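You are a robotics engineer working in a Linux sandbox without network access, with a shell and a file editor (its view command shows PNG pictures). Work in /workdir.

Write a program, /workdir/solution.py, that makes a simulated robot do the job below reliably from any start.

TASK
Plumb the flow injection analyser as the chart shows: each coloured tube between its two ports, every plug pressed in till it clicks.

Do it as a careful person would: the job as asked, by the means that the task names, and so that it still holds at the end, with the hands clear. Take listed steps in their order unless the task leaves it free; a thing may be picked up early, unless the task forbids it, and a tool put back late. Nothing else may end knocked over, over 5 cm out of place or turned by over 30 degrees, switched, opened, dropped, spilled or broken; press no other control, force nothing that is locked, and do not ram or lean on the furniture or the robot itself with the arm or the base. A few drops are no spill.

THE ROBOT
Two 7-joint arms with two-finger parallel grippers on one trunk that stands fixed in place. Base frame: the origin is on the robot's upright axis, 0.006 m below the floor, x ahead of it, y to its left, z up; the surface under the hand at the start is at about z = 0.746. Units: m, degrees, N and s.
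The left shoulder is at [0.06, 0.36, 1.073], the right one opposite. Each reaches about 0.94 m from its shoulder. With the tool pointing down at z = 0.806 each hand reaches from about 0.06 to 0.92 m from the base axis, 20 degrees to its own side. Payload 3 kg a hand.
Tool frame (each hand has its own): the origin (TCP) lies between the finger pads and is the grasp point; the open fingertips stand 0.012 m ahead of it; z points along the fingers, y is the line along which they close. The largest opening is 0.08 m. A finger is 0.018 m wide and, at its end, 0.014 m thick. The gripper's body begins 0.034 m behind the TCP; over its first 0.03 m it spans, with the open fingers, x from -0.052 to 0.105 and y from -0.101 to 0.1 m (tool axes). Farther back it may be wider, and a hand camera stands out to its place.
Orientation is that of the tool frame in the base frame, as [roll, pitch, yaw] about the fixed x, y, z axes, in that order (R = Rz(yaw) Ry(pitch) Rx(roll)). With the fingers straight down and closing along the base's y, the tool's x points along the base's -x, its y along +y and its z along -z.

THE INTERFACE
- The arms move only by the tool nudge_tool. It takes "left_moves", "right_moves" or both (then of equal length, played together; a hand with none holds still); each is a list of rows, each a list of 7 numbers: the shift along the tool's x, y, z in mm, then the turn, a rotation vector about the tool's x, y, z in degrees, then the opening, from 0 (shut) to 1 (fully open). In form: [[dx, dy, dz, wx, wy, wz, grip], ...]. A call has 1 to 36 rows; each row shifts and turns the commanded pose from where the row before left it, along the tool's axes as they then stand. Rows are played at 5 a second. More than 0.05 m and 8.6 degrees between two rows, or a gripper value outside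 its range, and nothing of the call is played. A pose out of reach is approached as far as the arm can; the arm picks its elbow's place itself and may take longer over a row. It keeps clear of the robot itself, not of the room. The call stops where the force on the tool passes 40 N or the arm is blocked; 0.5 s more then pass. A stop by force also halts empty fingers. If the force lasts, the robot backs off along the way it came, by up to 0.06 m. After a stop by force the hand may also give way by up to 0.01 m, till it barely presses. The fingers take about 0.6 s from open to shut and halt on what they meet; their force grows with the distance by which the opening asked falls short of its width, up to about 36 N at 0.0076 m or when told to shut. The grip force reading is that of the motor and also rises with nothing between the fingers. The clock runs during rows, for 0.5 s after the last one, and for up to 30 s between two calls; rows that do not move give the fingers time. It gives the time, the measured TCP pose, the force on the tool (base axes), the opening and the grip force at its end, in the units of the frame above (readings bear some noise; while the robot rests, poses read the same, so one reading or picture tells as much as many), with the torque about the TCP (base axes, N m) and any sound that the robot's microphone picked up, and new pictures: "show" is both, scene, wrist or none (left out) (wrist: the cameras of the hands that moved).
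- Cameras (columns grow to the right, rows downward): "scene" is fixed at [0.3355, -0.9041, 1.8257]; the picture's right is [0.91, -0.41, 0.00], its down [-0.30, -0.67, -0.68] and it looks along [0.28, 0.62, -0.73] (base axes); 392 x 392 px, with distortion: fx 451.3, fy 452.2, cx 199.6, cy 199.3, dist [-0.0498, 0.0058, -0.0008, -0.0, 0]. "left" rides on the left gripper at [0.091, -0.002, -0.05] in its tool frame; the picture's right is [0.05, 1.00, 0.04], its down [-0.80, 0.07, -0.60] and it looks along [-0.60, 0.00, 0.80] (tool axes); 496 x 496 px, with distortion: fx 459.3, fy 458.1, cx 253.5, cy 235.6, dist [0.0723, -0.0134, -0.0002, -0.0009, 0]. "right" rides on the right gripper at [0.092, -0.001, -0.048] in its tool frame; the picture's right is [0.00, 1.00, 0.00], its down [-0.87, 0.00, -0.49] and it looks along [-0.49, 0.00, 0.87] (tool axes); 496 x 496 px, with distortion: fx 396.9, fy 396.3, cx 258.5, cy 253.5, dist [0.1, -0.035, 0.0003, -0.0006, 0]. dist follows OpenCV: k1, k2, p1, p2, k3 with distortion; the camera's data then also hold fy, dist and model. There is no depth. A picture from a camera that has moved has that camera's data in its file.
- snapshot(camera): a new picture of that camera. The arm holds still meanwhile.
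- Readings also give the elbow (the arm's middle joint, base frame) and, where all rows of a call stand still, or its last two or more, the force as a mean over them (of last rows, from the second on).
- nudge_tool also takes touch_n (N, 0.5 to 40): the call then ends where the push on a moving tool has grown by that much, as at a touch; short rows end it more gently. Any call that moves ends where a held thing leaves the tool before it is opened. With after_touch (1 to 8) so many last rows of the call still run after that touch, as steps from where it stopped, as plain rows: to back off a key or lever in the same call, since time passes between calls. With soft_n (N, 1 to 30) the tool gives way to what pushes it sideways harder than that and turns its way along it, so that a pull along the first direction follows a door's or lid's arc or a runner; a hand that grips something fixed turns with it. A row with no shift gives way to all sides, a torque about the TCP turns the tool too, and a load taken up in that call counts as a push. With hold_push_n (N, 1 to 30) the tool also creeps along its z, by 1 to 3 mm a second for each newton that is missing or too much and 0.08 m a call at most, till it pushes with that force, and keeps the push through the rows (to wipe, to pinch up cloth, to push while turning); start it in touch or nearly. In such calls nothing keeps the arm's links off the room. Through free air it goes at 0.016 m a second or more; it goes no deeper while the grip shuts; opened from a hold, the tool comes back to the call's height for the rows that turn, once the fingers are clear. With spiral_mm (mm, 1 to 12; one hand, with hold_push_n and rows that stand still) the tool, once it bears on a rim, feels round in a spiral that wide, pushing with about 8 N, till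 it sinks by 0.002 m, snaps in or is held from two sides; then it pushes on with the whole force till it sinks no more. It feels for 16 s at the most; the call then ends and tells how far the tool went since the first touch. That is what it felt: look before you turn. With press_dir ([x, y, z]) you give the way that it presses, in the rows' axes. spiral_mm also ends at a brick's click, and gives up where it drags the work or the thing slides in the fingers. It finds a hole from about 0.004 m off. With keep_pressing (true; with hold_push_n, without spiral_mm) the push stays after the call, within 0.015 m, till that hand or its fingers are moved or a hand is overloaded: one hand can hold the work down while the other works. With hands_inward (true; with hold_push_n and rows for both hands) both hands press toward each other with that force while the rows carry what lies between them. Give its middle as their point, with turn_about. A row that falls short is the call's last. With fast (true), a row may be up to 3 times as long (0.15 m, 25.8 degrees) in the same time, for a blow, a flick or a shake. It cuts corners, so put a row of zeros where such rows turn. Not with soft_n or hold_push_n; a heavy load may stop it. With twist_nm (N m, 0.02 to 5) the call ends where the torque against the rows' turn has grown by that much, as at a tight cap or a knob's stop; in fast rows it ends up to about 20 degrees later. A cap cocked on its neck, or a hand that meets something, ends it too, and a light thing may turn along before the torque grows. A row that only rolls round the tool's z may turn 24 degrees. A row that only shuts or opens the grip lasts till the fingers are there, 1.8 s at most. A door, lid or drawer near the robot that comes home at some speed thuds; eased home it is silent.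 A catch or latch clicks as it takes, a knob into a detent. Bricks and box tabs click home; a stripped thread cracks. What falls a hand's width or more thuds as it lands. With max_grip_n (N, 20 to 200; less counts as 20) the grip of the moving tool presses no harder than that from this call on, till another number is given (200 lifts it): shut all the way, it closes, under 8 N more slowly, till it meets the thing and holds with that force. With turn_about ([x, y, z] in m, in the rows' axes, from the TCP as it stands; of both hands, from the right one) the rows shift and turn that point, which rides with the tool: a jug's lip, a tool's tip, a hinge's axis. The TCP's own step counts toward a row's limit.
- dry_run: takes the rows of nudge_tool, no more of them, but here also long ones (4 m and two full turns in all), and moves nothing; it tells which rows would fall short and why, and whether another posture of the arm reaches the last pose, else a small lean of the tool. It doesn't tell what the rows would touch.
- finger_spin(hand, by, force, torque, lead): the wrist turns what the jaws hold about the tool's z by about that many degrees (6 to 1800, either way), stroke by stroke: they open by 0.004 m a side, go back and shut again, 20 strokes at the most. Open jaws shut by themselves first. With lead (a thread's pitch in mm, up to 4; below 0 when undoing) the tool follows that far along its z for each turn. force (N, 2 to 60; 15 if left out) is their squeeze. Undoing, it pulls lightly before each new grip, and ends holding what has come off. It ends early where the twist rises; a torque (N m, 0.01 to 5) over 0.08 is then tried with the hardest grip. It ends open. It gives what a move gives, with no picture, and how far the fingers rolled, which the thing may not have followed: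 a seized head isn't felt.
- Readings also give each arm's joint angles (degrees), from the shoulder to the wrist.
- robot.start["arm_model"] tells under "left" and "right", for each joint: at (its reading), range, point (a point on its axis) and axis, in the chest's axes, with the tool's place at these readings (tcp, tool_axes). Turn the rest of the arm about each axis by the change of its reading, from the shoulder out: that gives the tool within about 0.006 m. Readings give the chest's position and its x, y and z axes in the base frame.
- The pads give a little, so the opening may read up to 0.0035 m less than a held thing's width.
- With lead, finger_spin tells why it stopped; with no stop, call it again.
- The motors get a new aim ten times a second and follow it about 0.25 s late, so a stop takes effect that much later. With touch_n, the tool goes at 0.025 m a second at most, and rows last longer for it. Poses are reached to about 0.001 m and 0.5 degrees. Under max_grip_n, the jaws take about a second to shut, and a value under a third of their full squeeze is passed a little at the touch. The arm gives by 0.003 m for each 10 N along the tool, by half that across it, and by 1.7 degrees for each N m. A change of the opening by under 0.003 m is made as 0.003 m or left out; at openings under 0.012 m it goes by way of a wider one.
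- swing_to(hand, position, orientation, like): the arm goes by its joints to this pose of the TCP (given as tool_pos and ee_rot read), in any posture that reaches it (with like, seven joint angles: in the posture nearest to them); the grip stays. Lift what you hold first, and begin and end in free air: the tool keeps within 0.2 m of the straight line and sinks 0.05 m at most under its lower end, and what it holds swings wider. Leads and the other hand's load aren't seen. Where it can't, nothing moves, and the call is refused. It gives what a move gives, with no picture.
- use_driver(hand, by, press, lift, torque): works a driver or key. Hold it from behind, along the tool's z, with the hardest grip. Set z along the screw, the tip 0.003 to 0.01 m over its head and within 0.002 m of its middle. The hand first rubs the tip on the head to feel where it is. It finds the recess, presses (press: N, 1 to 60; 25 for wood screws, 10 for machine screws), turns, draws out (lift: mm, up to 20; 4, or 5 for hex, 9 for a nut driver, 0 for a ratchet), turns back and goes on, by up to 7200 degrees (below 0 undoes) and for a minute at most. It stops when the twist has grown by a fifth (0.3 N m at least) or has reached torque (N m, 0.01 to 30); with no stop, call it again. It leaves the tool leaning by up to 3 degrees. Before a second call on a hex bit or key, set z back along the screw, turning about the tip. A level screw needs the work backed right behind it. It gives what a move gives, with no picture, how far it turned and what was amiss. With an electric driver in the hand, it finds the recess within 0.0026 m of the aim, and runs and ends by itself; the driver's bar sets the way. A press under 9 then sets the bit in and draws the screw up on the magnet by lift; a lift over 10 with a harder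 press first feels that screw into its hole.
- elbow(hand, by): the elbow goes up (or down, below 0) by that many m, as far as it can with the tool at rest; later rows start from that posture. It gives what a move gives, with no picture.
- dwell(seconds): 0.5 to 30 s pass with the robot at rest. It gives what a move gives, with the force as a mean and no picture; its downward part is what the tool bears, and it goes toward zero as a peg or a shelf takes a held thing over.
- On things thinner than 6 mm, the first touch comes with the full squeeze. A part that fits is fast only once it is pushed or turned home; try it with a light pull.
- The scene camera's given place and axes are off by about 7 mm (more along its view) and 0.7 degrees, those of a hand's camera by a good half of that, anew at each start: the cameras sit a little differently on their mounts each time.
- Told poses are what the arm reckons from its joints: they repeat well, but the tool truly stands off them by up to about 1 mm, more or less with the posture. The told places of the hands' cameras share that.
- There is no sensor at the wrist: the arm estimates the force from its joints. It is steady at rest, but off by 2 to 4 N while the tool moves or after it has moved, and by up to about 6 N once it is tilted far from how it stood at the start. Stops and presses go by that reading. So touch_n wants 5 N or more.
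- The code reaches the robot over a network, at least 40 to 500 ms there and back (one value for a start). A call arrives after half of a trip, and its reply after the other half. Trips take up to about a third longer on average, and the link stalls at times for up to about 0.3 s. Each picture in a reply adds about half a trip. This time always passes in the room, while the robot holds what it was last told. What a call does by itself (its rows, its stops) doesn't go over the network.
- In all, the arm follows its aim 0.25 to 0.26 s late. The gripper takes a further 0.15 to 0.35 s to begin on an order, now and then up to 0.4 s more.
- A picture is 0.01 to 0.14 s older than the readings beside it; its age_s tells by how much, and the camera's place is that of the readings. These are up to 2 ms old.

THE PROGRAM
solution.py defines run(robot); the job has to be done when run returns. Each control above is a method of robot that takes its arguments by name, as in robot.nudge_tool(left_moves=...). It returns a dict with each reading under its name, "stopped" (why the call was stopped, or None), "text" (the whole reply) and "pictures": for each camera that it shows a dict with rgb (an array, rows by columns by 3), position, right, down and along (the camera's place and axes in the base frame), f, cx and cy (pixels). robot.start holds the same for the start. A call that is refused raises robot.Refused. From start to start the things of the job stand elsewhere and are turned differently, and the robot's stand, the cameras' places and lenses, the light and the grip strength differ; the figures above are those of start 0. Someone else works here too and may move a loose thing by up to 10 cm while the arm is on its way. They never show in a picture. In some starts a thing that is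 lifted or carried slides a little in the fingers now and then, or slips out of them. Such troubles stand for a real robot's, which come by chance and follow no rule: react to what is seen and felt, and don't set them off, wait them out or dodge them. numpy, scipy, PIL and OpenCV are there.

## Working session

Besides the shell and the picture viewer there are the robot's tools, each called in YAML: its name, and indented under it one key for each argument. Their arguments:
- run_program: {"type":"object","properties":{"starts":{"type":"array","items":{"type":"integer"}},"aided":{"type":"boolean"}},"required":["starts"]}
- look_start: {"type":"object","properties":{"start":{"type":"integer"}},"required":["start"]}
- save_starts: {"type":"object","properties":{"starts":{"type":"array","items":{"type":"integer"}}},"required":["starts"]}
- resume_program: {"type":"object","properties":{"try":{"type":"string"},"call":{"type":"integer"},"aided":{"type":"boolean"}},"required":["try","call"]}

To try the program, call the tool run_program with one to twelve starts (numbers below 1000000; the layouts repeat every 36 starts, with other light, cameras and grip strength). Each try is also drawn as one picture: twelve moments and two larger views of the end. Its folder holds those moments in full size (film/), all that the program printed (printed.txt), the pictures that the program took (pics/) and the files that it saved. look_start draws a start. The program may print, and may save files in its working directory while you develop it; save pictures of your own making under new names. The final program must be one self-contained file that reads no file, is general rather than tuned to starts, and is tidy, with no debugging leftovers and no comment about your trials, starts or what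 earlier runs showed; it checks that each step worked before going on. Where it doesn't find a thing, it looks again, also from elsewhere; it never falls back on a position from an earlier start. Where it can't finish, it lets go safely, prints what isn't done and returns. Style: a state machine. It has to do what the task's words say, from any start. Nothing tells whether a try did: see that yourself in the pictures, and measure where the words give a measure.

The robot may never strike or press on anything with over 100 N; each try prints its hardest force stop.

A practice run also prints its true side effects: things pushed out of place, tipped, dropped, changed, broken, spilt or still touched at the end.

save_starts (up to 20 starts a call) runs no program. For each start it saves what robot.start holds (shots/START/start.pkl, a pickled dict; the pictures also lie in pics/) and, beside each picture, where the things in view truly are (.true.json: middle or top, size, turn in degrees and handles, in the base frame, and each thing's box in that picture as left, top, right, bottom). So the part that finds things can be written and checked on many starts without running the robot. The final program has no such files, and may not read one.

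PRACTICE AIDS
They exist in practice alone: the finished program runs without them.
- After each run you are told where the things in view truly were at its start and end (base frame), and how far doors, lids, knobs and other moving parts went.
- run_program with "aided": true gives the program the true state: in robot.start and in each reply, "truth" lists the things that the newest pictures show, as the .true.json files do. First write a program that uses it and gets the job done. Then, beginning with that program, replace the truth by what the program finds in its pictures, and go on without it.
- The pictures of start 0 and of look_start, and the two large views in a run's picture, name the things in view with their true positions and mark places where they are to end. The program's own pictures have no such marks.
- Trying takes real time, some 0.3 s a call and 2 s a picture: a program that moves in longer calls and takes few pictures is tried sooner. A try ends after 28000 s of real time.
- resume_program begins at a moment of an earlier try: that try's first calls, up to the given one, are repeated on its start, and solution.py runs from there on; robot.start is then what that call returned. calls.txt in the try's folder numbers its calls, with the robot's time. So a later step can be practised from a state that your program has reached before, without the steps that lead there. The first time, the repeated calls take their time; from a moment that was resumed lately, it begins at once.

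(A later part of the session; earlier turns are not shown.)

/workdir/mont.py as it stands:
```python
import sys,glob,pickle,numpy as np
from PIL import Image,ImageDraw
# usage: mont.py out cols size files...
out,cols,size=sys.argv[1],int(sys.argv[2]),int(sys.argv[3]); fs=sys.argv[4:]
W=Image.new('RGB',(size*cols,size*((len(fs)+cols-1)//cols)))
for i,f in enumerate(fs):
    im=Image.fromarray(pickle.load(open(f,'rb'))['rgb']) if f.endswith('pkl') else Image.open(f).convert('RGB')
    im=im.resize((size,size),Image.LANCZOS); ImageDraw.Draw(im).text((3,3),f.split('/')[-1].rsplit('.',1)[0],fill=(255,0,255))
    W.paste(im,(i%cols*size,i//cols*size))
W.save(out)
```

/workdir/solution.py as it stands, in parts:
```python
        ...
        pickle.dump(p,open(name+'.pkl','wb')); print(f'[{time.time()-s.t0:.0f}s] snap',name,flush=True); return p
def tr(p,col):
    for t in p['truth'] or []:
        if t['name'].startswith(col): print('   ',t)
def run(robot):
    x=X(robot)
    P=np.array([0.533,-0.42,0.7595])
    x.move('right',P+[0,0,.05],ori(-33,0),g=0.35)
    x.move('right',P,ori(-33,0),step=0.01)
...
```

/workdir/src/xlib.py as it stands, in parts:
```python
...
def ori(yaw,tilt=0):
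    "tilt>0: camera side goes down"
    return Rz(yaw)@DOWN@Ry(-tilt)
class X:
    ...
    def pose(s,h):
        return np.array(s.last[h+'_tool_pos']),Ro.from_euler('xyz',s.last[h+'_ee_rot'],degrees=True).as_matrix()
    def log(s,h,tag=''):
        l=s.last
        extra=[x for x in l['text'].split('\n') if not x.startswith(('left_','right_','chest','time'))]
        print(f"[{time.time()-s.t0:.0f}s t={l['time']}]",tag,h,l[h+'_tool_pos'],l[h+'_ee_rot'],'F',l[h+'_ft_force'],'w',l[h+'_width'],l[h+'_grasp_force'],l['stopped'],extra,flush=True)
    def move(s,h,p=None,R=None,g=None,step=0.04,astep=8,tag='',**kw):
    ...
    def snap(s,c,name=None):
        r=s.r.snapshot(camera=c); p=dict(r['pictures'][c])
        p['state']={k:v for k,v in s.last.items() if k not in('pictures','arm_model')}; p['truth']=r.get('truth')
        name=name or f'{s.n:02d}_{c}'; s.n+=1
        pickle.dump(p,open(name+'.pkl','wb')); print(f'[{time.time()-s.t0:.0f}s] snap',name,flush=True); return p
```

```bash
cd /workdir; grep -v "tube'" runs/005_start0/printed.txt | sed -e "s/'size': [^]]*], //; s/\[\"\(right\|left\) joints.*//; s/'foot.*//; s/{'name': //" | head -56; python3 mont.py v/a.png 4 372 runs/005_start0/*.pkl
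```

```text
[1s t=2.3]  right [0.5329, -0.4205, 0.809] [179.9, 0.0, 147.2] F [0.1, -2.2, 0.6] w 0.0275 0.1 None 
[2s t=3.9]  right [0.5333, -0.4198, 0.7598] [180.0, 0.0, 146.8] F [-0.3, -1.3, 0.8] w 0.0275 0.0 None 
[3s t=5.1]  right [0.5333, -0.4198, 0.7597] [180.0, -0.1, 146.8] F [-0.2, -1.3, 0.8] w 0.0123 36.2 None 
[7s t=6.8]  right [0.5325, -0.4203, 0.8197] [180.0, -0.1, 146.8] F [-0.3, -0.4, -0.2] w 0.0123 36.2 None 
[7s] snap 00_right
    'orange luer plug', 'centre': [0.559, -0.379, 0.753], 'yaw': -123.0, 'tilt': 90, 
    'orange luer plug', 'centre': [0.532, -0.42, 0.813], 'yaw': -123.0, 'tilt': 90, 
[12s t=9.9]  right [0.5333, -0.4201, 1.0601] [180.0, -0.1, 146.8] F [-0.3, -2.5, -1.9] w 0.0123 35.5 None 
[13s] snap 01_right
    'orange luer plug', 'centre': [0.47, -0.369, 0.858], 'yaw': 3.0, 'tilt': 6, 
    'orange luer plug', 'centre': [0.533, -0.42, 1.053], 'yaw': -123.0, 'tilt': 90, 
[18s t=13.2]  left [0.4499, 0.1696, 0.9804] [179.3, 55.0, 89.2] F [-0.8, 3.8, -0.3] w 0.08 0.0 None 
[22s t=15.6]  right [0.4492, -0.0997, 1.0498] [180.0, 0.0, -179.9] F [-0.6, -0.8, -0.4] w 0.0123 36.1 None 
[23s] snap 02_left
    'orange luer plug', 'centre': [0.406, -0.131, 0.843], 'yaw': 63.0, 'tilt': 9, 
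    'orange luer plug', 'centre': [0.449, -0.1, 1.043], 'yaw': -90.0, 'tilt': 90, 
[26s] snap 03_left
    'orange luer plug', 'centre': [0.395, -0.095, 0.842], 'yaw': 55.0, 'tilt': 10, 
    'orange luer plug', 'centre': [0.449, -0.1, 1.043], 'yaw': -90.0, 'tilt': 90, 
[29s] snap 04_left
    'orange luer plug', 'centre': [0.393, -0.089, 0.843], 'yaw': 54.0, 'tilt': 11, 
    'orange luer plug', 'centre': [0.449, -0.1, 1.043], 'yaw': -90.0, 'tilt': 90, 
[31s] snap 05_left
    'orange luer plug', 'centre': [0.393, -0.089, 0.843], 'yaw': 54.0, 'tilt': 11, 
    'orange luer plug', 'centre': [0.449, -0.1, 1.043], 'yaw': -90.0, 'tilt': 90, 
[34s t=21.6]  right [0.4501, -0.1003, 1.0501] [180.0, -45.1, -179.7] F [3.6, -1.4, -0.6] w 0.0123 35.9 None 
[35s] snap 06_left
    'orange luer plug', 'centre': [0.386, -0.088, 0.879], 'yaw': 41.0, 'tilt': 11, 
    'orange luer plug', 'centre': [0.444, -0.101, 1.045], 'yaw': -90.0, 'tilt': 45, 
[40s t=24.7]  right [0.4503, -0.1004, 1.0493] [180.0, 45.1, 179.9] F [-1.8, 0.0, 0.6] w 0.0123 36.2 None 
[40s] snap 07_left
    'orange luer plug', 'centre': [0.421, -0.087, 0.816], 'yaw': 75.0, 'tilt': 13, 
    'orange luer plug', 'centre': [0.455, -0.1, 1.044], 'yaw': -90.0, 'tilt': 135, 
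[46s t=28.0]  right [0.4495, -0.1, 1.0493] [179.7, 0.0, -90.4] F [0.6, 0.6, -0.3] w 0.0123 35.5 None 
[47s] snap 08_left
    'orange luer plug', 'centre': [0.432, -0.138, 0.84], 'yaw': 147.0, 'tilt': 15, 
    'orange luer plug', 'centre': [0.45, -0.101, 1.042], 'yaw': -1.0, 'tilt': 90, 
[54s t=31.7]  right [0.4513, -0.1001, 0.9001] [180.0, -0.2, -90.2] F [0.2, -0.9, -0.2] w 0.0123 36.2 None 
[55s] snap 09_left
    'orange luer plug', 'centre': [0.431, -0.152, 0.756], 'yaw': 119.0, 'tilt': 60, 
    'orange luer plug', 'centre': [0.452, -0.101, 0.893], 'yaw': 0.0, 'tilt': 90, 
[57s t=33.1]  left [0.4503, 0.1198, 0.8997] [-179.7, 30.3, 90.1] F [-1.3, 1.7, 1.3] w 0.08 0.0 None 
[60s t=34.7]  right [0.45, -0.0995, 0.8493] [180.0, -0.2, -90.2] F [1.2, -0.4, 1.5] w 0.0123 35.6 None 
[61s] snap 10_left
    'orange luer plug', 'centre': [0.4, -0.134, 0.753], 'yaw': 41.0, 'tilt': 90, 
    'orange luer plug', 'centre': [0.45, -0.1, 0.842], 'yaw': 0.0, 'tilt': 90, 
[65s t=36.8]  right [0.4499, -0.0995, 0.78] [180.0, -0.2, -90.2] F [-0.5, -1.3, 1.0] w 0.0123 36.1 None 
[66s] snap 11_left
    'orange luer plug', 'centre': [0.394, -0.125, 0.753], 'yaw': 26.0, 'tilt': 90, 
    'orange luer plug', 'centre': [0.45, -0.101, 0.773], 'yaw': 0.0, 'tilt': 90, 
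```

View /workdir/v/a.png

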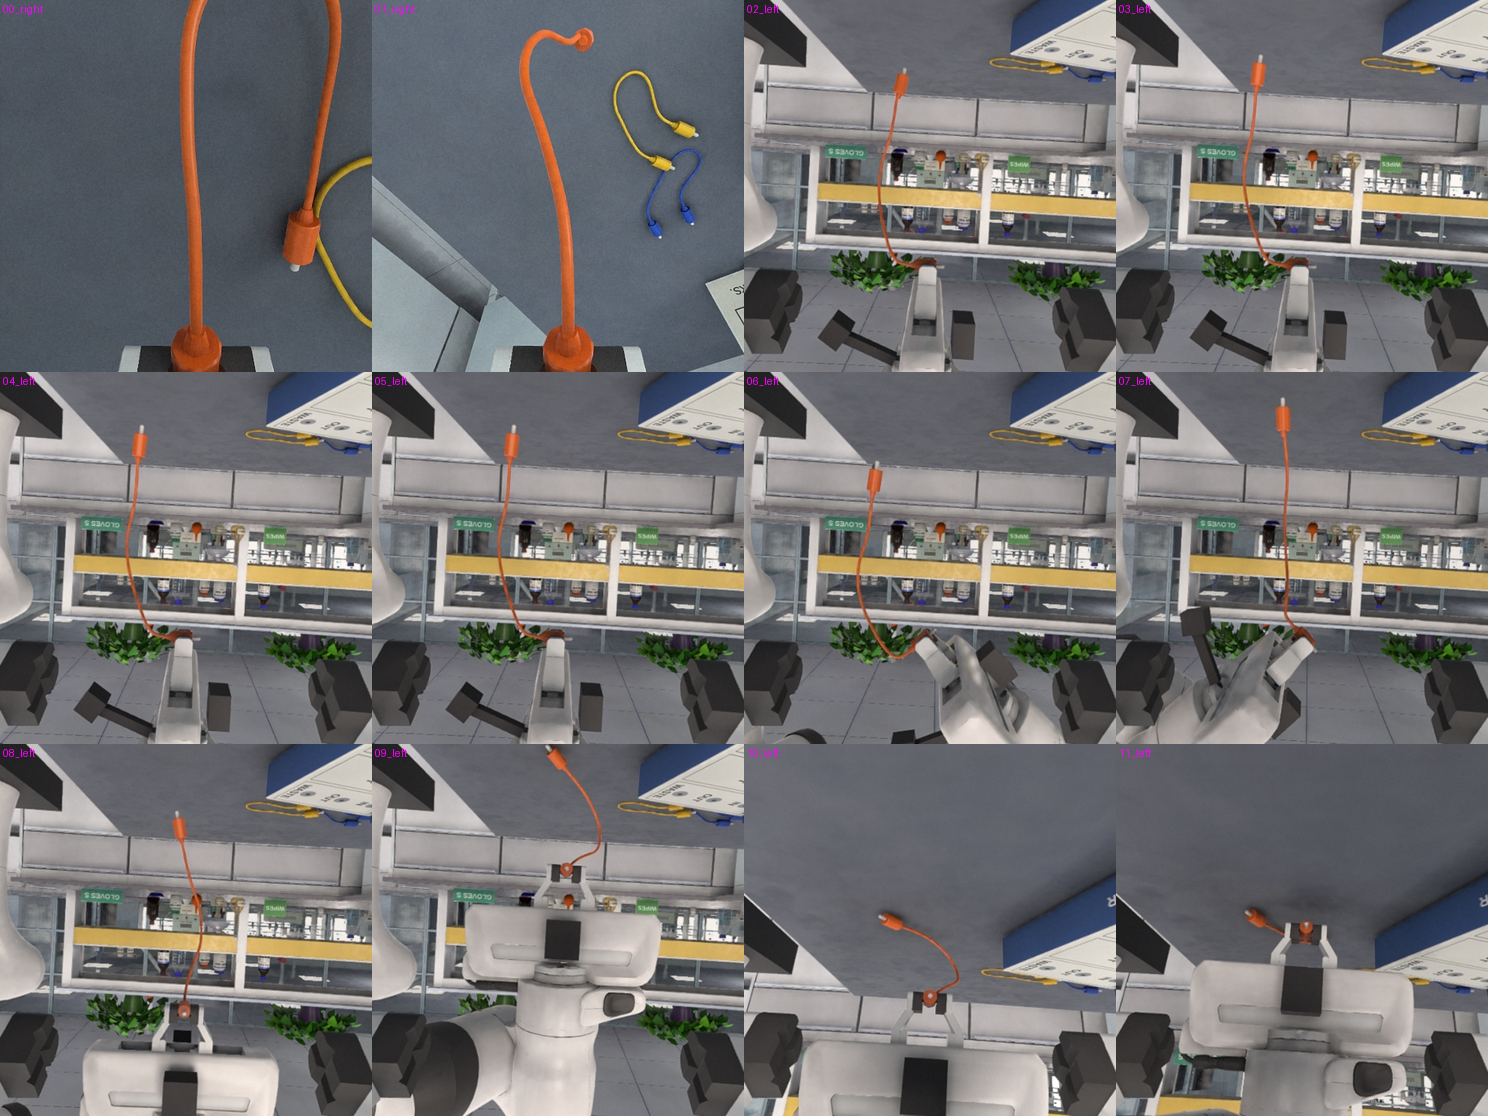

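```bash
cd /workdir; python3 - <<'E'
s=open('src/xlib.py').read()
s=s.replace("if not x.startswith(('left_','right_','chest','time'))]","if not x.startswith(('left_','right_','chest','time')) and 'joints allow' not in x]").replace("l['stopped'],extra,","l['stopped'] or '',extra or '',np.round(l[h+'_joint angles']).astype(int).tolist(),")
s+='''
def tr(p,col):
    for t in p['truth'] or []:
        if t['name'].startswith(col+' l'): print('   ',t['centre'],t['yaw'],t.get('tilt'))
def frame(z,x):
    z=np.array(z,float);z/=np.linalg.norm(z);x=np.array(x,float);x=x-z*(x@z);x/=np.linalg.norm(x);return np.c_[x,np.cross(z,x),z]
'''
open('src/xlib.py','w').write(s)
E
cat > src/e3.py <<'E'
def run(robot):
    x=X(robot)
    R=ori(147,0)
    P=np.array([0.533,-0.42,0.7595])+R[:,0]*0.012
    x.move('right',P+[0,0,.1],ori(70,0),g=0.35)
    x.move('right',P+[0,0,.05],R,g=0.35); x.snap('right')
    x.move('right',P,R,step=0.01)
    x.move('right',g=0); tr(x.snap('right'),'orange')
    x.move('right',P+[0,0,.25],step=0.03)
    RA=ori(70,40); H=np.array([0.45,0,1.05])
    x.move('right',H,RA); tr(x.snap('right'),'orange')
    a=RA[:,0]; c=H-a*0.012+RA[:,2]*0.0065
    RB=frame(a,[-1,0,0]); RB=frame(a,RA[:,1]*np.sign(RA[:,1]@RB[:,0]))
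    x.move('left',c-a*0.06,RB,g=0.35); tr(x.snap('left'),'orange')
    x.move('left',c-a*0.011,RB,step=0.008); tr(x.snap('left'),'orange');x.snap('right');x.snap('scene')
    x.move('left',g=0)
    x.move('right',g=0.35); tr(x.snap('left'),'orange')
    x.move('right',H+a*0.03-RA[:,2]*0.04,RA,step=0.01); x.log('left'); tr(x.snap('right'),'orange')
    x.move('right',[0.45,-0.3,1.0],ori(70,40))
    x.move('left',[0.5,0,1.1],ori(-20,0)); tr(x.snap('left'),'orange');x.snap('right')
    x.move('left',[0.52,0,0.87],ori(-20,0),step=0.02)
    x.move('left',[0.625,-0.023,0.86],ori(-20,0),step=0.02); tr(x.snap('left'),'orange')
    x.move('right',[0.6,-0.2,0.9],ori(70,35));x.snap('right')
E
cat src/xlib.py src/e3.py > solution.py
```

```text
(no output)
```

run_program:
  starts: [0]
  aided: true

```text
start 0: the program ran to its end; ended at 33 s after 29 calls; force stops 0; side effects: fi orange b is still touched; fi orange tube is still touched; picture: runs/006_start0/film.png
truly, at the start (base frame, m): blue tube middle [0.691, -0.354, 0.749]; blue luer plug middle [0.749, -0.358, 0.753], turned -92.0 degrees; blue luer plug middle [0.747, -0.406, 0.753], turned -92.0 degrees; yellow tube middle [0.58, -0.353, 0.749]; yellow luer plug middle [0.63, -0.316, 0.753], turned -57.0 degrees; yellow luer plug middle [0.656, -0.356, 0.753], turned -57.0 degrees; red tube middle [0.84, 0.169, 0.749]; red luer plug middle [0.885, 0.226, 0.753], turned -59.0 degrees; red luer plug middle [0.911, 0.185, 0.753], turned -59.0 degrees; green tube middle [0.481, 0.158, 0.749]; green luer plug middle [0.525, 0.216, 0.753], turned -57.0 degrees; green luer plug middle [0.551, 0.175, 0.753], turned -57.0 degrees; orange tube middle [0.488, -0.363, 0.749]; orange luer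 plug middle [0.559, -0.379, 0.753], turned -123.0 degrees; orange luer plug middle [0.533, -0.42, 0.753], turned -123.0 degrees; purple tube middle [0.797, 0.292, 0.749]
truly, at the end (base frame, m): blue tube middle [0.691, -0.354, 0.749]; blue luer plug middle [0.749, -0.358, 0.753], turned -92.0 degrees; blue luer plug middle [0.747, -0.406, 0.753], turned -92.0 degrees; yellow tube middle [0.58, -0.353, 0.749]; yellow luer plug middle [0.63, -0.316, 0.753], turned -57.0 degrees; yellow luer plug middle [0.656, -0.356, 0.753], turned -57.0 degrees; red tube middle [0.84, 0.169, 0.749]; red luer plug middle [0.885, 0.226, 0.753], turned -59.0 degrees; red luer plug middle [0.911, 0.185, 0.753], turned -59.0 degrees; green tube middle [0.481, 0.158, 0.749]; green luer plug middle [0.525, 0.216, 0.753], turned -57.0 degrees; green luer plug middle [0.551, 0.175, 0.753], turned -57.0 degrees; orange tube middle [0.601, -0.011, 0.808]; orange luer plug middle [0.609, 0.06, 0.753], turned -8.0 degrees; orange luer plug middle [0.627, -0.023, 0.85], turned 160.0 degrees; purple tube middle [0.797, 0.292, 0.749]
7, -10, 16, -148]
[7s] snap 01_right
    [0.559, -0.379, 0.753] -123.0 90
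    [0.532, -0.42, 0.753] -123.0 90
[11s t=10.5]  right [0.5416, -0.4264, 1.0097] [-179.9, 0.1, -33.2] F [0.5, 0.9, 0.2] w 0.0122 35.9   [-20, -6, 12, 135, 2, 51, -156]
[16s t=13.2]  right [0.4515, 0.0008, 1.0489] [-179.9, 39.7, -110.1] F [-0.3, 1.6, 0.2] w 0.0122 36.0   [8, -12, 35, 142, 67, 24, -83]
[17s] snap 02_right
    [0.487, 0.048, 0.881] -74.0 16
    [0.457, 0.014, 1.051] 161.0 51
[21s t=15.3]  left [0.4703, 0.0557, 1.0918] [-129.9, 0.2, 159.9] F [-0.6, 2.1, 1.0] w 0.0285 0.0   [22, -7, -1, 130, 56, 68, -26]
[22s] snap 03_left
    [0.488, 0.063, 0.878] -60.0 12
    [0.457, 0.014, 1.051] 161.0 51
[25s t=17.4]  left [0.4577, 0.0212, 1.0586] [-130.0, 0.0, 159.8] F [0.1, 4.5, 0.4] w 0.0285 0.2   [25, -4, 2, 132, 59, 62, -28]
[26s] snap 04_left
    [0.473, 0.014, 0.87] 16.0 14
    [0.456, 0.014, 1.051] 161.0 51
[27s] snap 05_right
[27s] snap 06_scene
[30s t=18.9]  left [0.4578, 0.022, 1.0589] [-130.2, 0.0, 159.9] F [-0.2, 5.8, 0.3] w 0.013 35.8   [25, -4, 2, 132, 59, 62, -28]
[33s t=20.1]  right [0.4516, 0.0002, 1.0486] [179.7, 39.9, -110.3] F [-0.6, 1.3, 0.7] w 0.0282 0.1   [8, -12, 35, 142, 68, 25, -83]
[34s] snap 07_left
    [0.464, 0.004, 0.878] 26.0 12
    [0.456, 0.012, 1.052] 160.0 49
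[38s t=21.9]  right [0.433, -0.0451, 1.0611] [-179.6, 40.0, -109.9] F [-1.3, 2.1, 0.1] w 0.0282 0.1   [8, -22, 30, 149, 69, 31, -85]
[38s t=21.9]  left [0.4575, 0.0208, 1.0594] [-130.0, 0.1, 159.8] F [-1.1, 3.2, 0.5] w 0.013 36.4   [25, -4, 2, 132, 59, 62, -28]
[39s] snap 08_right
    [0.461, 0.003, 0.878] 27.0 11
    [0.456, 0.012, 1.052] 160.0 49
[44s t=24.0]  right [0.4509, -0.301, 0.9998] [179.8, 40.4, -110.0] F [-0.5, 0.7, 0.4] w 0.0282 0.1   [-7, -23, 4, 158, 58, 49, -115]
[49s t=26.0]  left [0.4992, -0.0001, 1.0999] [179.9, -0.4, 160.1] F [0.0, 1.1, 0.0] w 0.013 35.7   [29, 3, 11, 111, 0, 67, 20]
[50s] snap 09_left
    [0.5, 0.012, 0.909] 1.0 5
    [0.501, -0.001, 1.089] 160.0 0
[50s] snap 10_right
[58s t=29.1]  left [0.5208, -0.0, 0.8689] [-179.9, -0.1, 160.1] F [0.0, 0.2, 0.9] w 0.0128 36.2   [29, 23, 9, 120, -6, 37, 22]
[63s t=30.9]  left [0.6245, -0.0229, 0.8607] [-179.9, 0.2, 160.1] F [-1.3, 1.0, -1.2] w 0.0128 36.1   [28, 38, 8, 96, -6, 46, 18]
[63s] snap 11_left
    [0.601, 0.037, 0.754] -15.0 81
    [0.626, -0.024, 0.85] 160.0 0
[68s t=32.8]  right [0.5994, -0.2, 0.8995] [-180.0, 34.6, -109.9] F [-1.8, 1.0, 1.6] w 0.0282 0.1   [2, 15, 11, 131, 63, 29, -112]
[69s] snap 12_right
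```

```bash
cd /workdir; python3 mont.py v/a.png 4 372 $(ls runs/006_start0/*.pkl | tail -12); tail -3 runs/006_start0/calls.txt
```

```text
27 31.0 s snapshot
28 32.8 s nudge_tool
29 32.8 s snapshot
```

View /workdir/v/a.png

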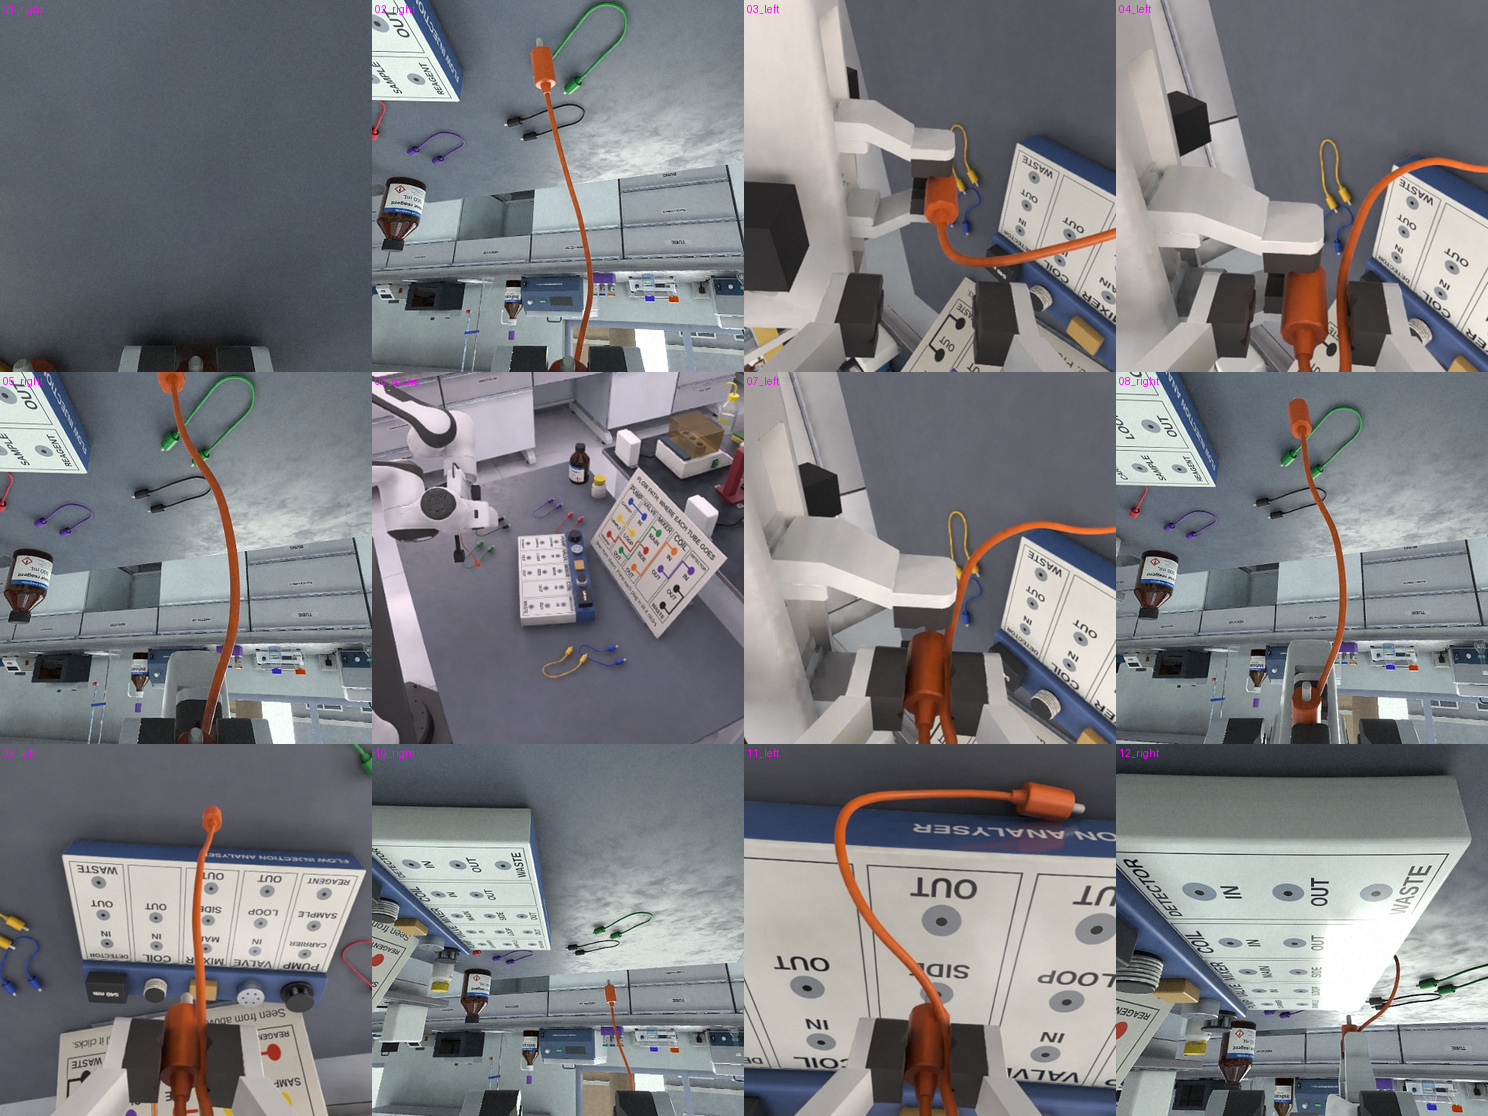

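```bash
cd /workdir; cat > src/e4.py <<'E'
def run(robot):
    x=X(robot)
    M={}
    for h in('left','right'):
        p,R=x.pose(h);c=robot.start['pictures'][h]
        M[h]=(R.T@(c['position']-p),R.T@c['along'])
    def view(h,T,yaw,lean,dist):
        o,a=M[h]; R=ori(yaw,lean-np.degrees(np.arctan2(-a[0],a[2])))
        return np.array(T)-R@a*dist-R@o,R
    for h,s in(('left',1),('right',-1)):
        x.move(h,*view(h,[0.67,0.26*s,0.74],0,22,0.6),step=.048)
    x.snap('left');x.snap('right')
    for h,s in(('left',1),('right',-1)):
        x.move(h,*view(h,[0.98,0.02+0.05*s,0.83],-15*s,45,0.62),step=.048); x.snap(h)
    C=[0.65,0.05,0.785]
    x.move('right',[0.45,-0.35,1.15],ori(0,0))
    for h,s in(('left',1),('right',-1)):
        x.move(h,*view(h,C,0,15,0.36),step=.048); x.snap(h)
        x.move(h,*view(h,C,-90*s,40,0.3),step=.048); x.snap(h)
        x.move(h,*view(h,C,-170*s,15,0.3),step=.048); x.snap(h)
        x.move(h,[0.35,0.25*s,0.8],ori(-90*s,0),step=.048,g=0.3)
        x.move(h,[0.35,0.25*s,0.775],ori(-90*s,0))
        x.move(h,[0.35,0.25*s,0.73],ori(-90*s,0),step=0.002,touch_n=6,tag='touch')
        x.move(h,[0.35,0.3*s,0.95],ori(-90*s,0))
E
cat src/xlib.py src/e4.py > solution.py
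```

```text
(no output)
```

run_program:
  starts: [0,1,2,3,5,6,7,9,15,16,20,22]

```text
start 0: the program ran to its end; ended at 43 s after 29 calls; force stops 0; side effects: none; picture: runs/007_start0/film.png
truly, at the start (base frame, m): blue tube middle [0.691, -0.354, 0.749]; blue luer plug middle [0.749, -0.358, 0.753], turned -92.0 degrees; blue luer plug middle [0.747, -0.406, 0.753], turned -92.0 degrees; yellow tube middle [0.58, -0.353, 0.749]; yellow luer plug middle [0.63, -0.316, 0.753], turned -57.0 degrees; yellow luer plug middle [0.656, -0.356, 0.753], turned -57.0 degrees; red tube middle [0.84, 0.169, 0.749]; red luer plug middle [0.885, 0.226, 0.753], turned -59.0 degrees; red luer plug middle [0.911, 0.185, 0.753], turned -59.0 degrees; green tube middle [0.481, 0.158, 0.749]; green luer plug middle [0.525, 0.216, 0.753], turned -57.0 degrees; green luer plug middle [0.551, 0.175, 0.753], turned -57.0 degrees; orange tube middle [0.488, -0.363, 0.749]; orange luer plug middle [0.559, -0.379, 0.753], turned -123.0 degrees; orange luer plug middle [0.533, -0.42, 0.753], turned -123.0 degrees; purple tube middle [0.797, 0.292, 0.749]
truly, at the end (base frame, m): blue tube middle [0.691, -0.354, 0.749]; blue luer plug middle [0.749, -0.358, 0.753], turned -92.0 degrees; blue luer plug middle [0.747, -0.406, 0.753], turned -92.0 degrees; yellow tube middle [0.58, -0.353, 0.749]; yellow luer plug middle [0.63, -0.316, 0.753], turned -57.0 degrees; yellow luer plug middle [0.656, -0.356, 0.753], turned -57.0 degrees; red tube middle [0.84, 0.169, 0.749]; red luer plug middle [0.885, 0.226, 0.753], turned -59.0 degrees; red luer plug middle [0.911, 0.185, 0.753], turned -59.0 degrees; green tube middle [0.481, 0.158, 0.749]; green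 luer plug middle [0.525, 0.216, 0.753], turned -57.0 degrees; green luer plug middle [0.551, 0.175, 0.753], turned -57.0 degrees; orange tube middle [0.488, -0.363, 0.749]; orange luer plug middle [0.559, -0.379, 0.753], turned -123.0 degrees; orange luer plug middle [0.533, -0.42, 0.753], turned -123.0 degrees; purple tube middle [0.797, 0.292, 0.749]
 0.1   [21, 31, 7, 75, 6, 94, 26]
[11s] snap 04_left
[13s t=14.6]  left [0.6536, 0.1481, 0.9695] [179.9, 3.0, 90.2] F [-0.1, 1.2, 0.9] w 0.08 0.0   [4, 20, 16, 108, -3, 52, -68]
[15s] snap 05_left
[18s t=18.2]  left [0.6626, 0.0504, 0.9941] [-179.9, -21.7, 10.0] F [-0.7, 0.8, -0.1] w 0.08 0.1   [9, 21, 22, 108, -34, 40, -118]
[18s] snap 06_left
[20s t=21.1]  left [0.3503, 0.2511, 0.7991] [179.7, 0.2, 90.1] F [-0.1, 2.1, 0.1] w 0.0237 0.0   [3, 5, 14, 170, -13, 4, -60]
[21s t=21.9]  left [0.3502, 0.2499, 0.7746] [-179.8, -0.1, 89.8] F [-1.5, 0.9, 0.3] w 0.0237 0.1   [13, 12, 1, 168, -24, 0, -52]
[23s t=24.6] touch left [0.3507, 0.2499, 0.7581] [-179.8, -0.1, 89.8] F [0.1, 1.6, 1.4] w 0.0237 0.0 stopped in row 11 (left hand): the force on the tool changed by as much as was asked; the commanded pose now lies on the row's line, as far along as the tool got ["stopped in row 11 (left hand): the force on the tool changed by as much as was asked; the commanded pose now lies on the row's line, as far along as the tool got"] [19, 16, -5, 167, -25, -3, -50]
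[24s t=26.3]  left [0.3495, 0.3005, 0.9499] [179.9, 0.1, 89.9] F [0.1, 2.0, -1.2] w 0.0237 0.0   [-3, -37, 18, 172, 16, 45, -90]
[26s t=28.9]  right [0.6346, 0.0528, 1.0633] [-179.8, -14.4, 180.0] F [1.4, -1.3, -0.2] w 0.08 0.0   [24, 43, 17, 56, -3, 94, 38]
[26s] snap 07_right
[28s t=31.9]  right [0.6459, -0.0426, 0.983] [-179.9, 11.1, -89.8] F [0.1, -0.5, 0.8] w 0.08 0.1   [-2, 26, 32, 102, -4, 50, -61]
[29s] snap 08_right
[31s t=34.8]  right [0.6513, 0.0468, 1.004] [179.5, -14.4, -10.1] F [-0.1, -1.0, 1.7] w 0.08 0.0   [8, 33, 35, 90, -36, 57, -114]
[32s] snap 09_right
[34s t=37.8]  right [0.349, -0.248, 0.7986] [-179.8, 0.1, -90.3] F [2.0, -0.9, -0.3] w 0.0242 0.0   [-6, 5, 20, 170, -21, 5, -54]
[35s t=38.7]  right [0.3505, -0.2503, 0.7749] [179.8, 0.2, -89.6] F [1.7, 0.0, 0.9] w 0.0242 0.0   [6, 12, 5, 167, -37, 1, -43]
[37s t=41.4] touch right [0.3502, -0.2508, 0.7581] [179.9, 0.2, -90.2] F [-2.2, -0.6, 1.0] w 0.0242 0.1 stopped in row 10 (right hand): the force on the tool changed by as much as was asked; the commanded pose now lies on the row's line, as far along as the tool got ["stopped in row 10 (right hand): the force on the tool changed by as much as was asked; the commanded pose now lies on the row's line, as far along as the tool got"] [15, 17, -5, 165, -40, -3, -39]
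[38s t=43.2]  right [0.3494, -0.2992, 0.9493] [-179.8, -0.2, -89.9] F [0.1, -1.0, 0.9] w 0.0242 0.0   [-5, -38, 21, 172, 18, 45, -91]

start 1: the program ran to its end; ended at 51 s after 29 calls; force stops 0; side effects: none; picture: runs/007_start1/film.png
truly, at the start (base frame, m): blue tube middle [0.783, -0.067, 0.743]; blue luer plug middle [0.837, -0.014, 0.747], turned -75.0 degrees; blue luer plug middle [0.849, -0.06, 0.747], turned -75.0 degrees; yellow tube middle [0.531, -0.194, 0.743]; yellow luer plug middle [0.59, -0.153, 0.747], turned -75.0 degrees; yellow luer plug middle [0.602, -0.199, 0.747], turned -75.0 degrees; red tube middle [0.66, 0.432, 0.743]; red luer plug middle [0.732, 0.426, 0.747], turned -115.0 degrees; red luer plug middle [0.712, 0.382, 0.747], turned -115.0 degrees; green tube middle [0.548, 0.38, 0.743]; green luer plug middle [0.616, 0.405, 0.747], turned -90.0 degrees; green luer plug middle [0.616, 0.357, 0.747], turned -90.0 degrees; orange tube middle [0.643, -0.096, 0.743]; orange luer plug middle [0.714, -0.098, 0.747], turned -111.0 degrees; orange luer plug middle [0.697, -0.143, 0.747], turned -111.0 degrees; purple tube middle [0.734, 0.38, 0.743]
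truly, at the end (base frame, m): blue tube middle [0.783, -0.067, 0.743]; blue luer plug middle [0.837, -0.014, 0.747], turned -75.0 degrees; blue luer plug middle [0.849, -0.06, 0.747], turned -75.0 degrees; yellow tube middle [0.531, -0.194, 0.743]; yellow luer plug middle [0.59, -0.153, 0.747], turned -75.0 degrees; yellow luer plug middle [0.602, -0.199, 0.747], turned -75.0 degrees; red tube middle [0.66, 0.432, 0.743]; red luer plug middle [0.732, 0.426, 0.747], turned -115.0 degrees; red luer plug middle [0.712, 0.382, 0.747], turned -115.0 degrees; green tube middle [0.548, 0.38, 0.743]; green luer plug middle [0.616, 0.405, 0.747], turned -90.0 degrees; green luer plug middle [0.616, 0.357, 0.747], turned -90.0 degrees; orange tube middle [0.643, -0.096, 0.743]; orange luer plug middle [0.714, -0.098, 0.747], turned -111.0 degrees; orange luer plug middle [0.697, -0.143, 0.747], turned -111.0 degrees; purple tube middle [0.734, 0.38, 0.743]
8, 0, 86, 30]
[12s] snap 04_left
[15s t=16.9]  left [0.6327, 0.1496, 0.9843] [-179.8, 10.7, 90.3] F [-1.1, -0.6, -0.3] w 0.0801 0.1   [-4, 16, 23, 114, 5, 48, -75]
[16s] snap 05_left
[18s t=20.2]  left [0.6547, 0.066, 1.0076] [-179.7, -14.6, 9.7] F [-0.5, 0.5, -1.1] w 0.0801 0.0   [2, 20, 29, 107, -26, 47, -126]
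[19s] snap 06_left
[21s t=23.5]  left [0.3495, 0.2494, 0.7997] [180.0, 0.3, 90.3] F [-1.7, -1.3, -0.2] w 0.0241 0.0   [-2, 5, 19, 170, -14, 5, -59]
[22s t=24.4]  left [0.3503, 0.2502, 0.7749] [-179.9, 0.1, 90.1] F [-0.2, -1.3, 1.6] w 0.0241 0.1   [10, 12, 2, 168, -30, 1, -48]
[24s t=27.8] touch left [0.3504, 0.2503, 0.7524] [-179.9, 0.2, 90.1] F [-1.5, -2.3, 1.7] w 0.0241 0.0 stopped in row 13 (left hand): the force on the tool changed by as much as was asked; the commanded pose now lies on the row's line, as far along as the tool got ["stopped in row 13 (left hand): the force on the tool changed by as much as was asked; the commanded pose now lies on the row's line, as far along as the tool got"] [19, 18, -7, 166, -31, -4, -46]
[26s t=29.9]  left [0.3492, 0.2987, 0.9499] [179.9, -0.2, 90.0] F [-0.7, -0.5, 1.2] w 0.0241 0.1   [-4, -37, 20, 172, 17, 45, -90]
[27s t=32.7]  right [0.626, 0.0608, 1.0538] [-179.6, -18.8, 179.9] F [-0.7, 2.1, 1.3] w 0.0801 0.1   [31, 46, 6, 50, 7, 100, 35]
[28s] snap 07_right
[30s t=36.2]  right [0.6424, -0.0462, 0.9718] [-179.9, 6.2, -90.0] F [-0.3, 0.6, -0.6] w 0.0801 0.0   [12, 25, 17, 102, -2, 52, -62]
[31s] snap 08_right
[33s t=39.5]  right [0.6567, 0.0406, 0.9966] [-179.9, -18.4, -10.0] F [0.8, -0.2, 0.2] w 0.0801 0.0   [19, 29, 20, 94, -31, 49, -116]
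[34s] snap 09_right
[36s t=43.4]  right [0.3503, -0.2492, 0.7978] [-179.9, 0.1, -90.0] F [-0.1, 1.4, -0.3] w 0.0241 0.1   [7, 5, 11, 170, -11, 5, -62]
[38s t=45.1]  right [0.3497, -0.2506, 0.7754] [-179.9, 0.1, -90.0] F [0.9, 1.1, -0.3] w 0.0241 0.0   [16, 11, 0, 169, -20, 0, -55]
[40s t=48.6] touch right [0.3494, -0.2506, 0.7525] [180.0, 0.0, -90.0] F [0.3, 0.5, 0.5] w 0.0241 0.1 stopped in row 14 (right hand): the force on the tool changed by as much as was asked; the commanded pose now lies on the row's line, as far along as the tool got ["stopped in row 14 (right hand): the force on the tool changed by as much as was asked; the commanded pose now lies on the row's line, as far along as the tool got"] [21, 18, -6, 167, -20, -5, -54]
[41s t=50.6]  right [0.3495, -0.2994, 0.9497] [-179.8, -0.2, -90.1] F [0.1, 0.8, -1.6] w 0.0241 0.1   [-3, -37, 19, 172, 16, 45, -89]

start 2: the program ran to its end; ended at 46 s after 29 calls; force stops 0; side effects: none; picture: runs/007_start2/film.png
truly, at the start (base frame, m): blue tube middle [0.668, -0.386, 0.749]; blue luer plug middle [0.72, -0.403, 0.753], turned -122.0 degrees; blue luer plug middle [0.695, -0.444, 0.753], turned -122.0 degrees; yellow tube middle [0.574, -0.368, 0.749]; yellow luer plug middle [0.645, -0.354, 0.753], turned -99.0 degrees; yellow luer plug middle [0.638, -0.402, 0.753], turned -99.0 degrees; red tube middle [0.752, 0.113, 0.749]; red luer plug middle [0.801, 0.166, 0.753], turned -62.0 degrees; red luer plug middle [0.823, 0.124, 0.753], turned -62.0 degrees; green tube middle [0.556, 0.157, 0.749]; green luer plug middle [0.623, 0.184, 0.753], turned -88.0 degrees; green luer plug middle [0.625, 0.136, 0.753], turned -88.0 degrees; orange tube middle [0.433, -0.463, 0.749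]; orange luer plug middle [0.492, -0.422, 0.753], turned -75.0 degrees; orange luer plug middle [0.504, -0.468, 0.753], turned -75.0 degrees; purple tube middle [0.728, 0.244, 0.749]
truly, at the end (base frame, m): blue tube middle [0.668, -0.386, 0.749]; blue luer plug middle [0.72, -0.403, 0.753], turned -122.0 degrees; blue luer plug middle [0.695, -0.444, 0.753], turned -122.0 degrees; yellow tube middle [0.574, -0.368, 0.749]; yellow luer plug middle [0.645, -0.354, 0.753], turned -99.0 degrees; yellow luer plug middle [0.638, -0.402, 0.753], turned -99.0 degrees; red tube middle [0.752, 0.113, 0.749]; red luer plug middle [0.801, 0.166, 0.753], turned -62.0 degrees; green tube middle [0.556, 0.157, 0.749]; green luer plug middle [0.623, 0.184, 0.753], turned -88.0 degrees; green luer plug middle [0.625, 0.136, 0.753], turned -88.0 degrees; orange tube middle [0.433, -0.463, 0.749]; orange luer plug middle [0.492, -0.422, 0.753], turned -75.0 degrees; orange luer plug middle [0.504, -0.468, 0.753], turned -75.0 degrees; purple tube middle [0.728, 0.244, 0.749]; purple luer plug middle [0.799, 0.252, 0.753], turned -64.0 degrees
799 0.1   [19, 28, 7, 79, 5, 90, 25]
[11s] snap 04_left
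[13s t=15.3]  left [0.6689, 0.1459, 0.9761] [179.9, 6.2, 89.8] F [1.2, 3.7, 2.4] w 0.0799 0.0   [3, 22, 17, 105, 0, 52, -72]
[14s] snap 05_left
[16s t=18.4]  left [0.6604, 0.0324, 0.998] [179.6, -18.6, 10.3] F [1.5, 1.8, 2.2] w 0.0799 0.1   [9, 23, 24, 104, -31, 44, -119]
[17s] snap 06_left
[19s t=21.8]  left [0.3479, 0.2496, 0.8014] [-179.7, -0.1, 90.0] F [0.7, 3.0, 0.4] w 0.0244 0.1   [2, 4, 16, 171, -10, 6, -62]
[19s t=22.6]  left [0.3506, 0.2499, 0.7756] [179.7, 0.1, 89.9] F [1.4, 2.4, 2.5] w 0.0244 0.1   [14, 12, 0, 168, -26, 0, -50]
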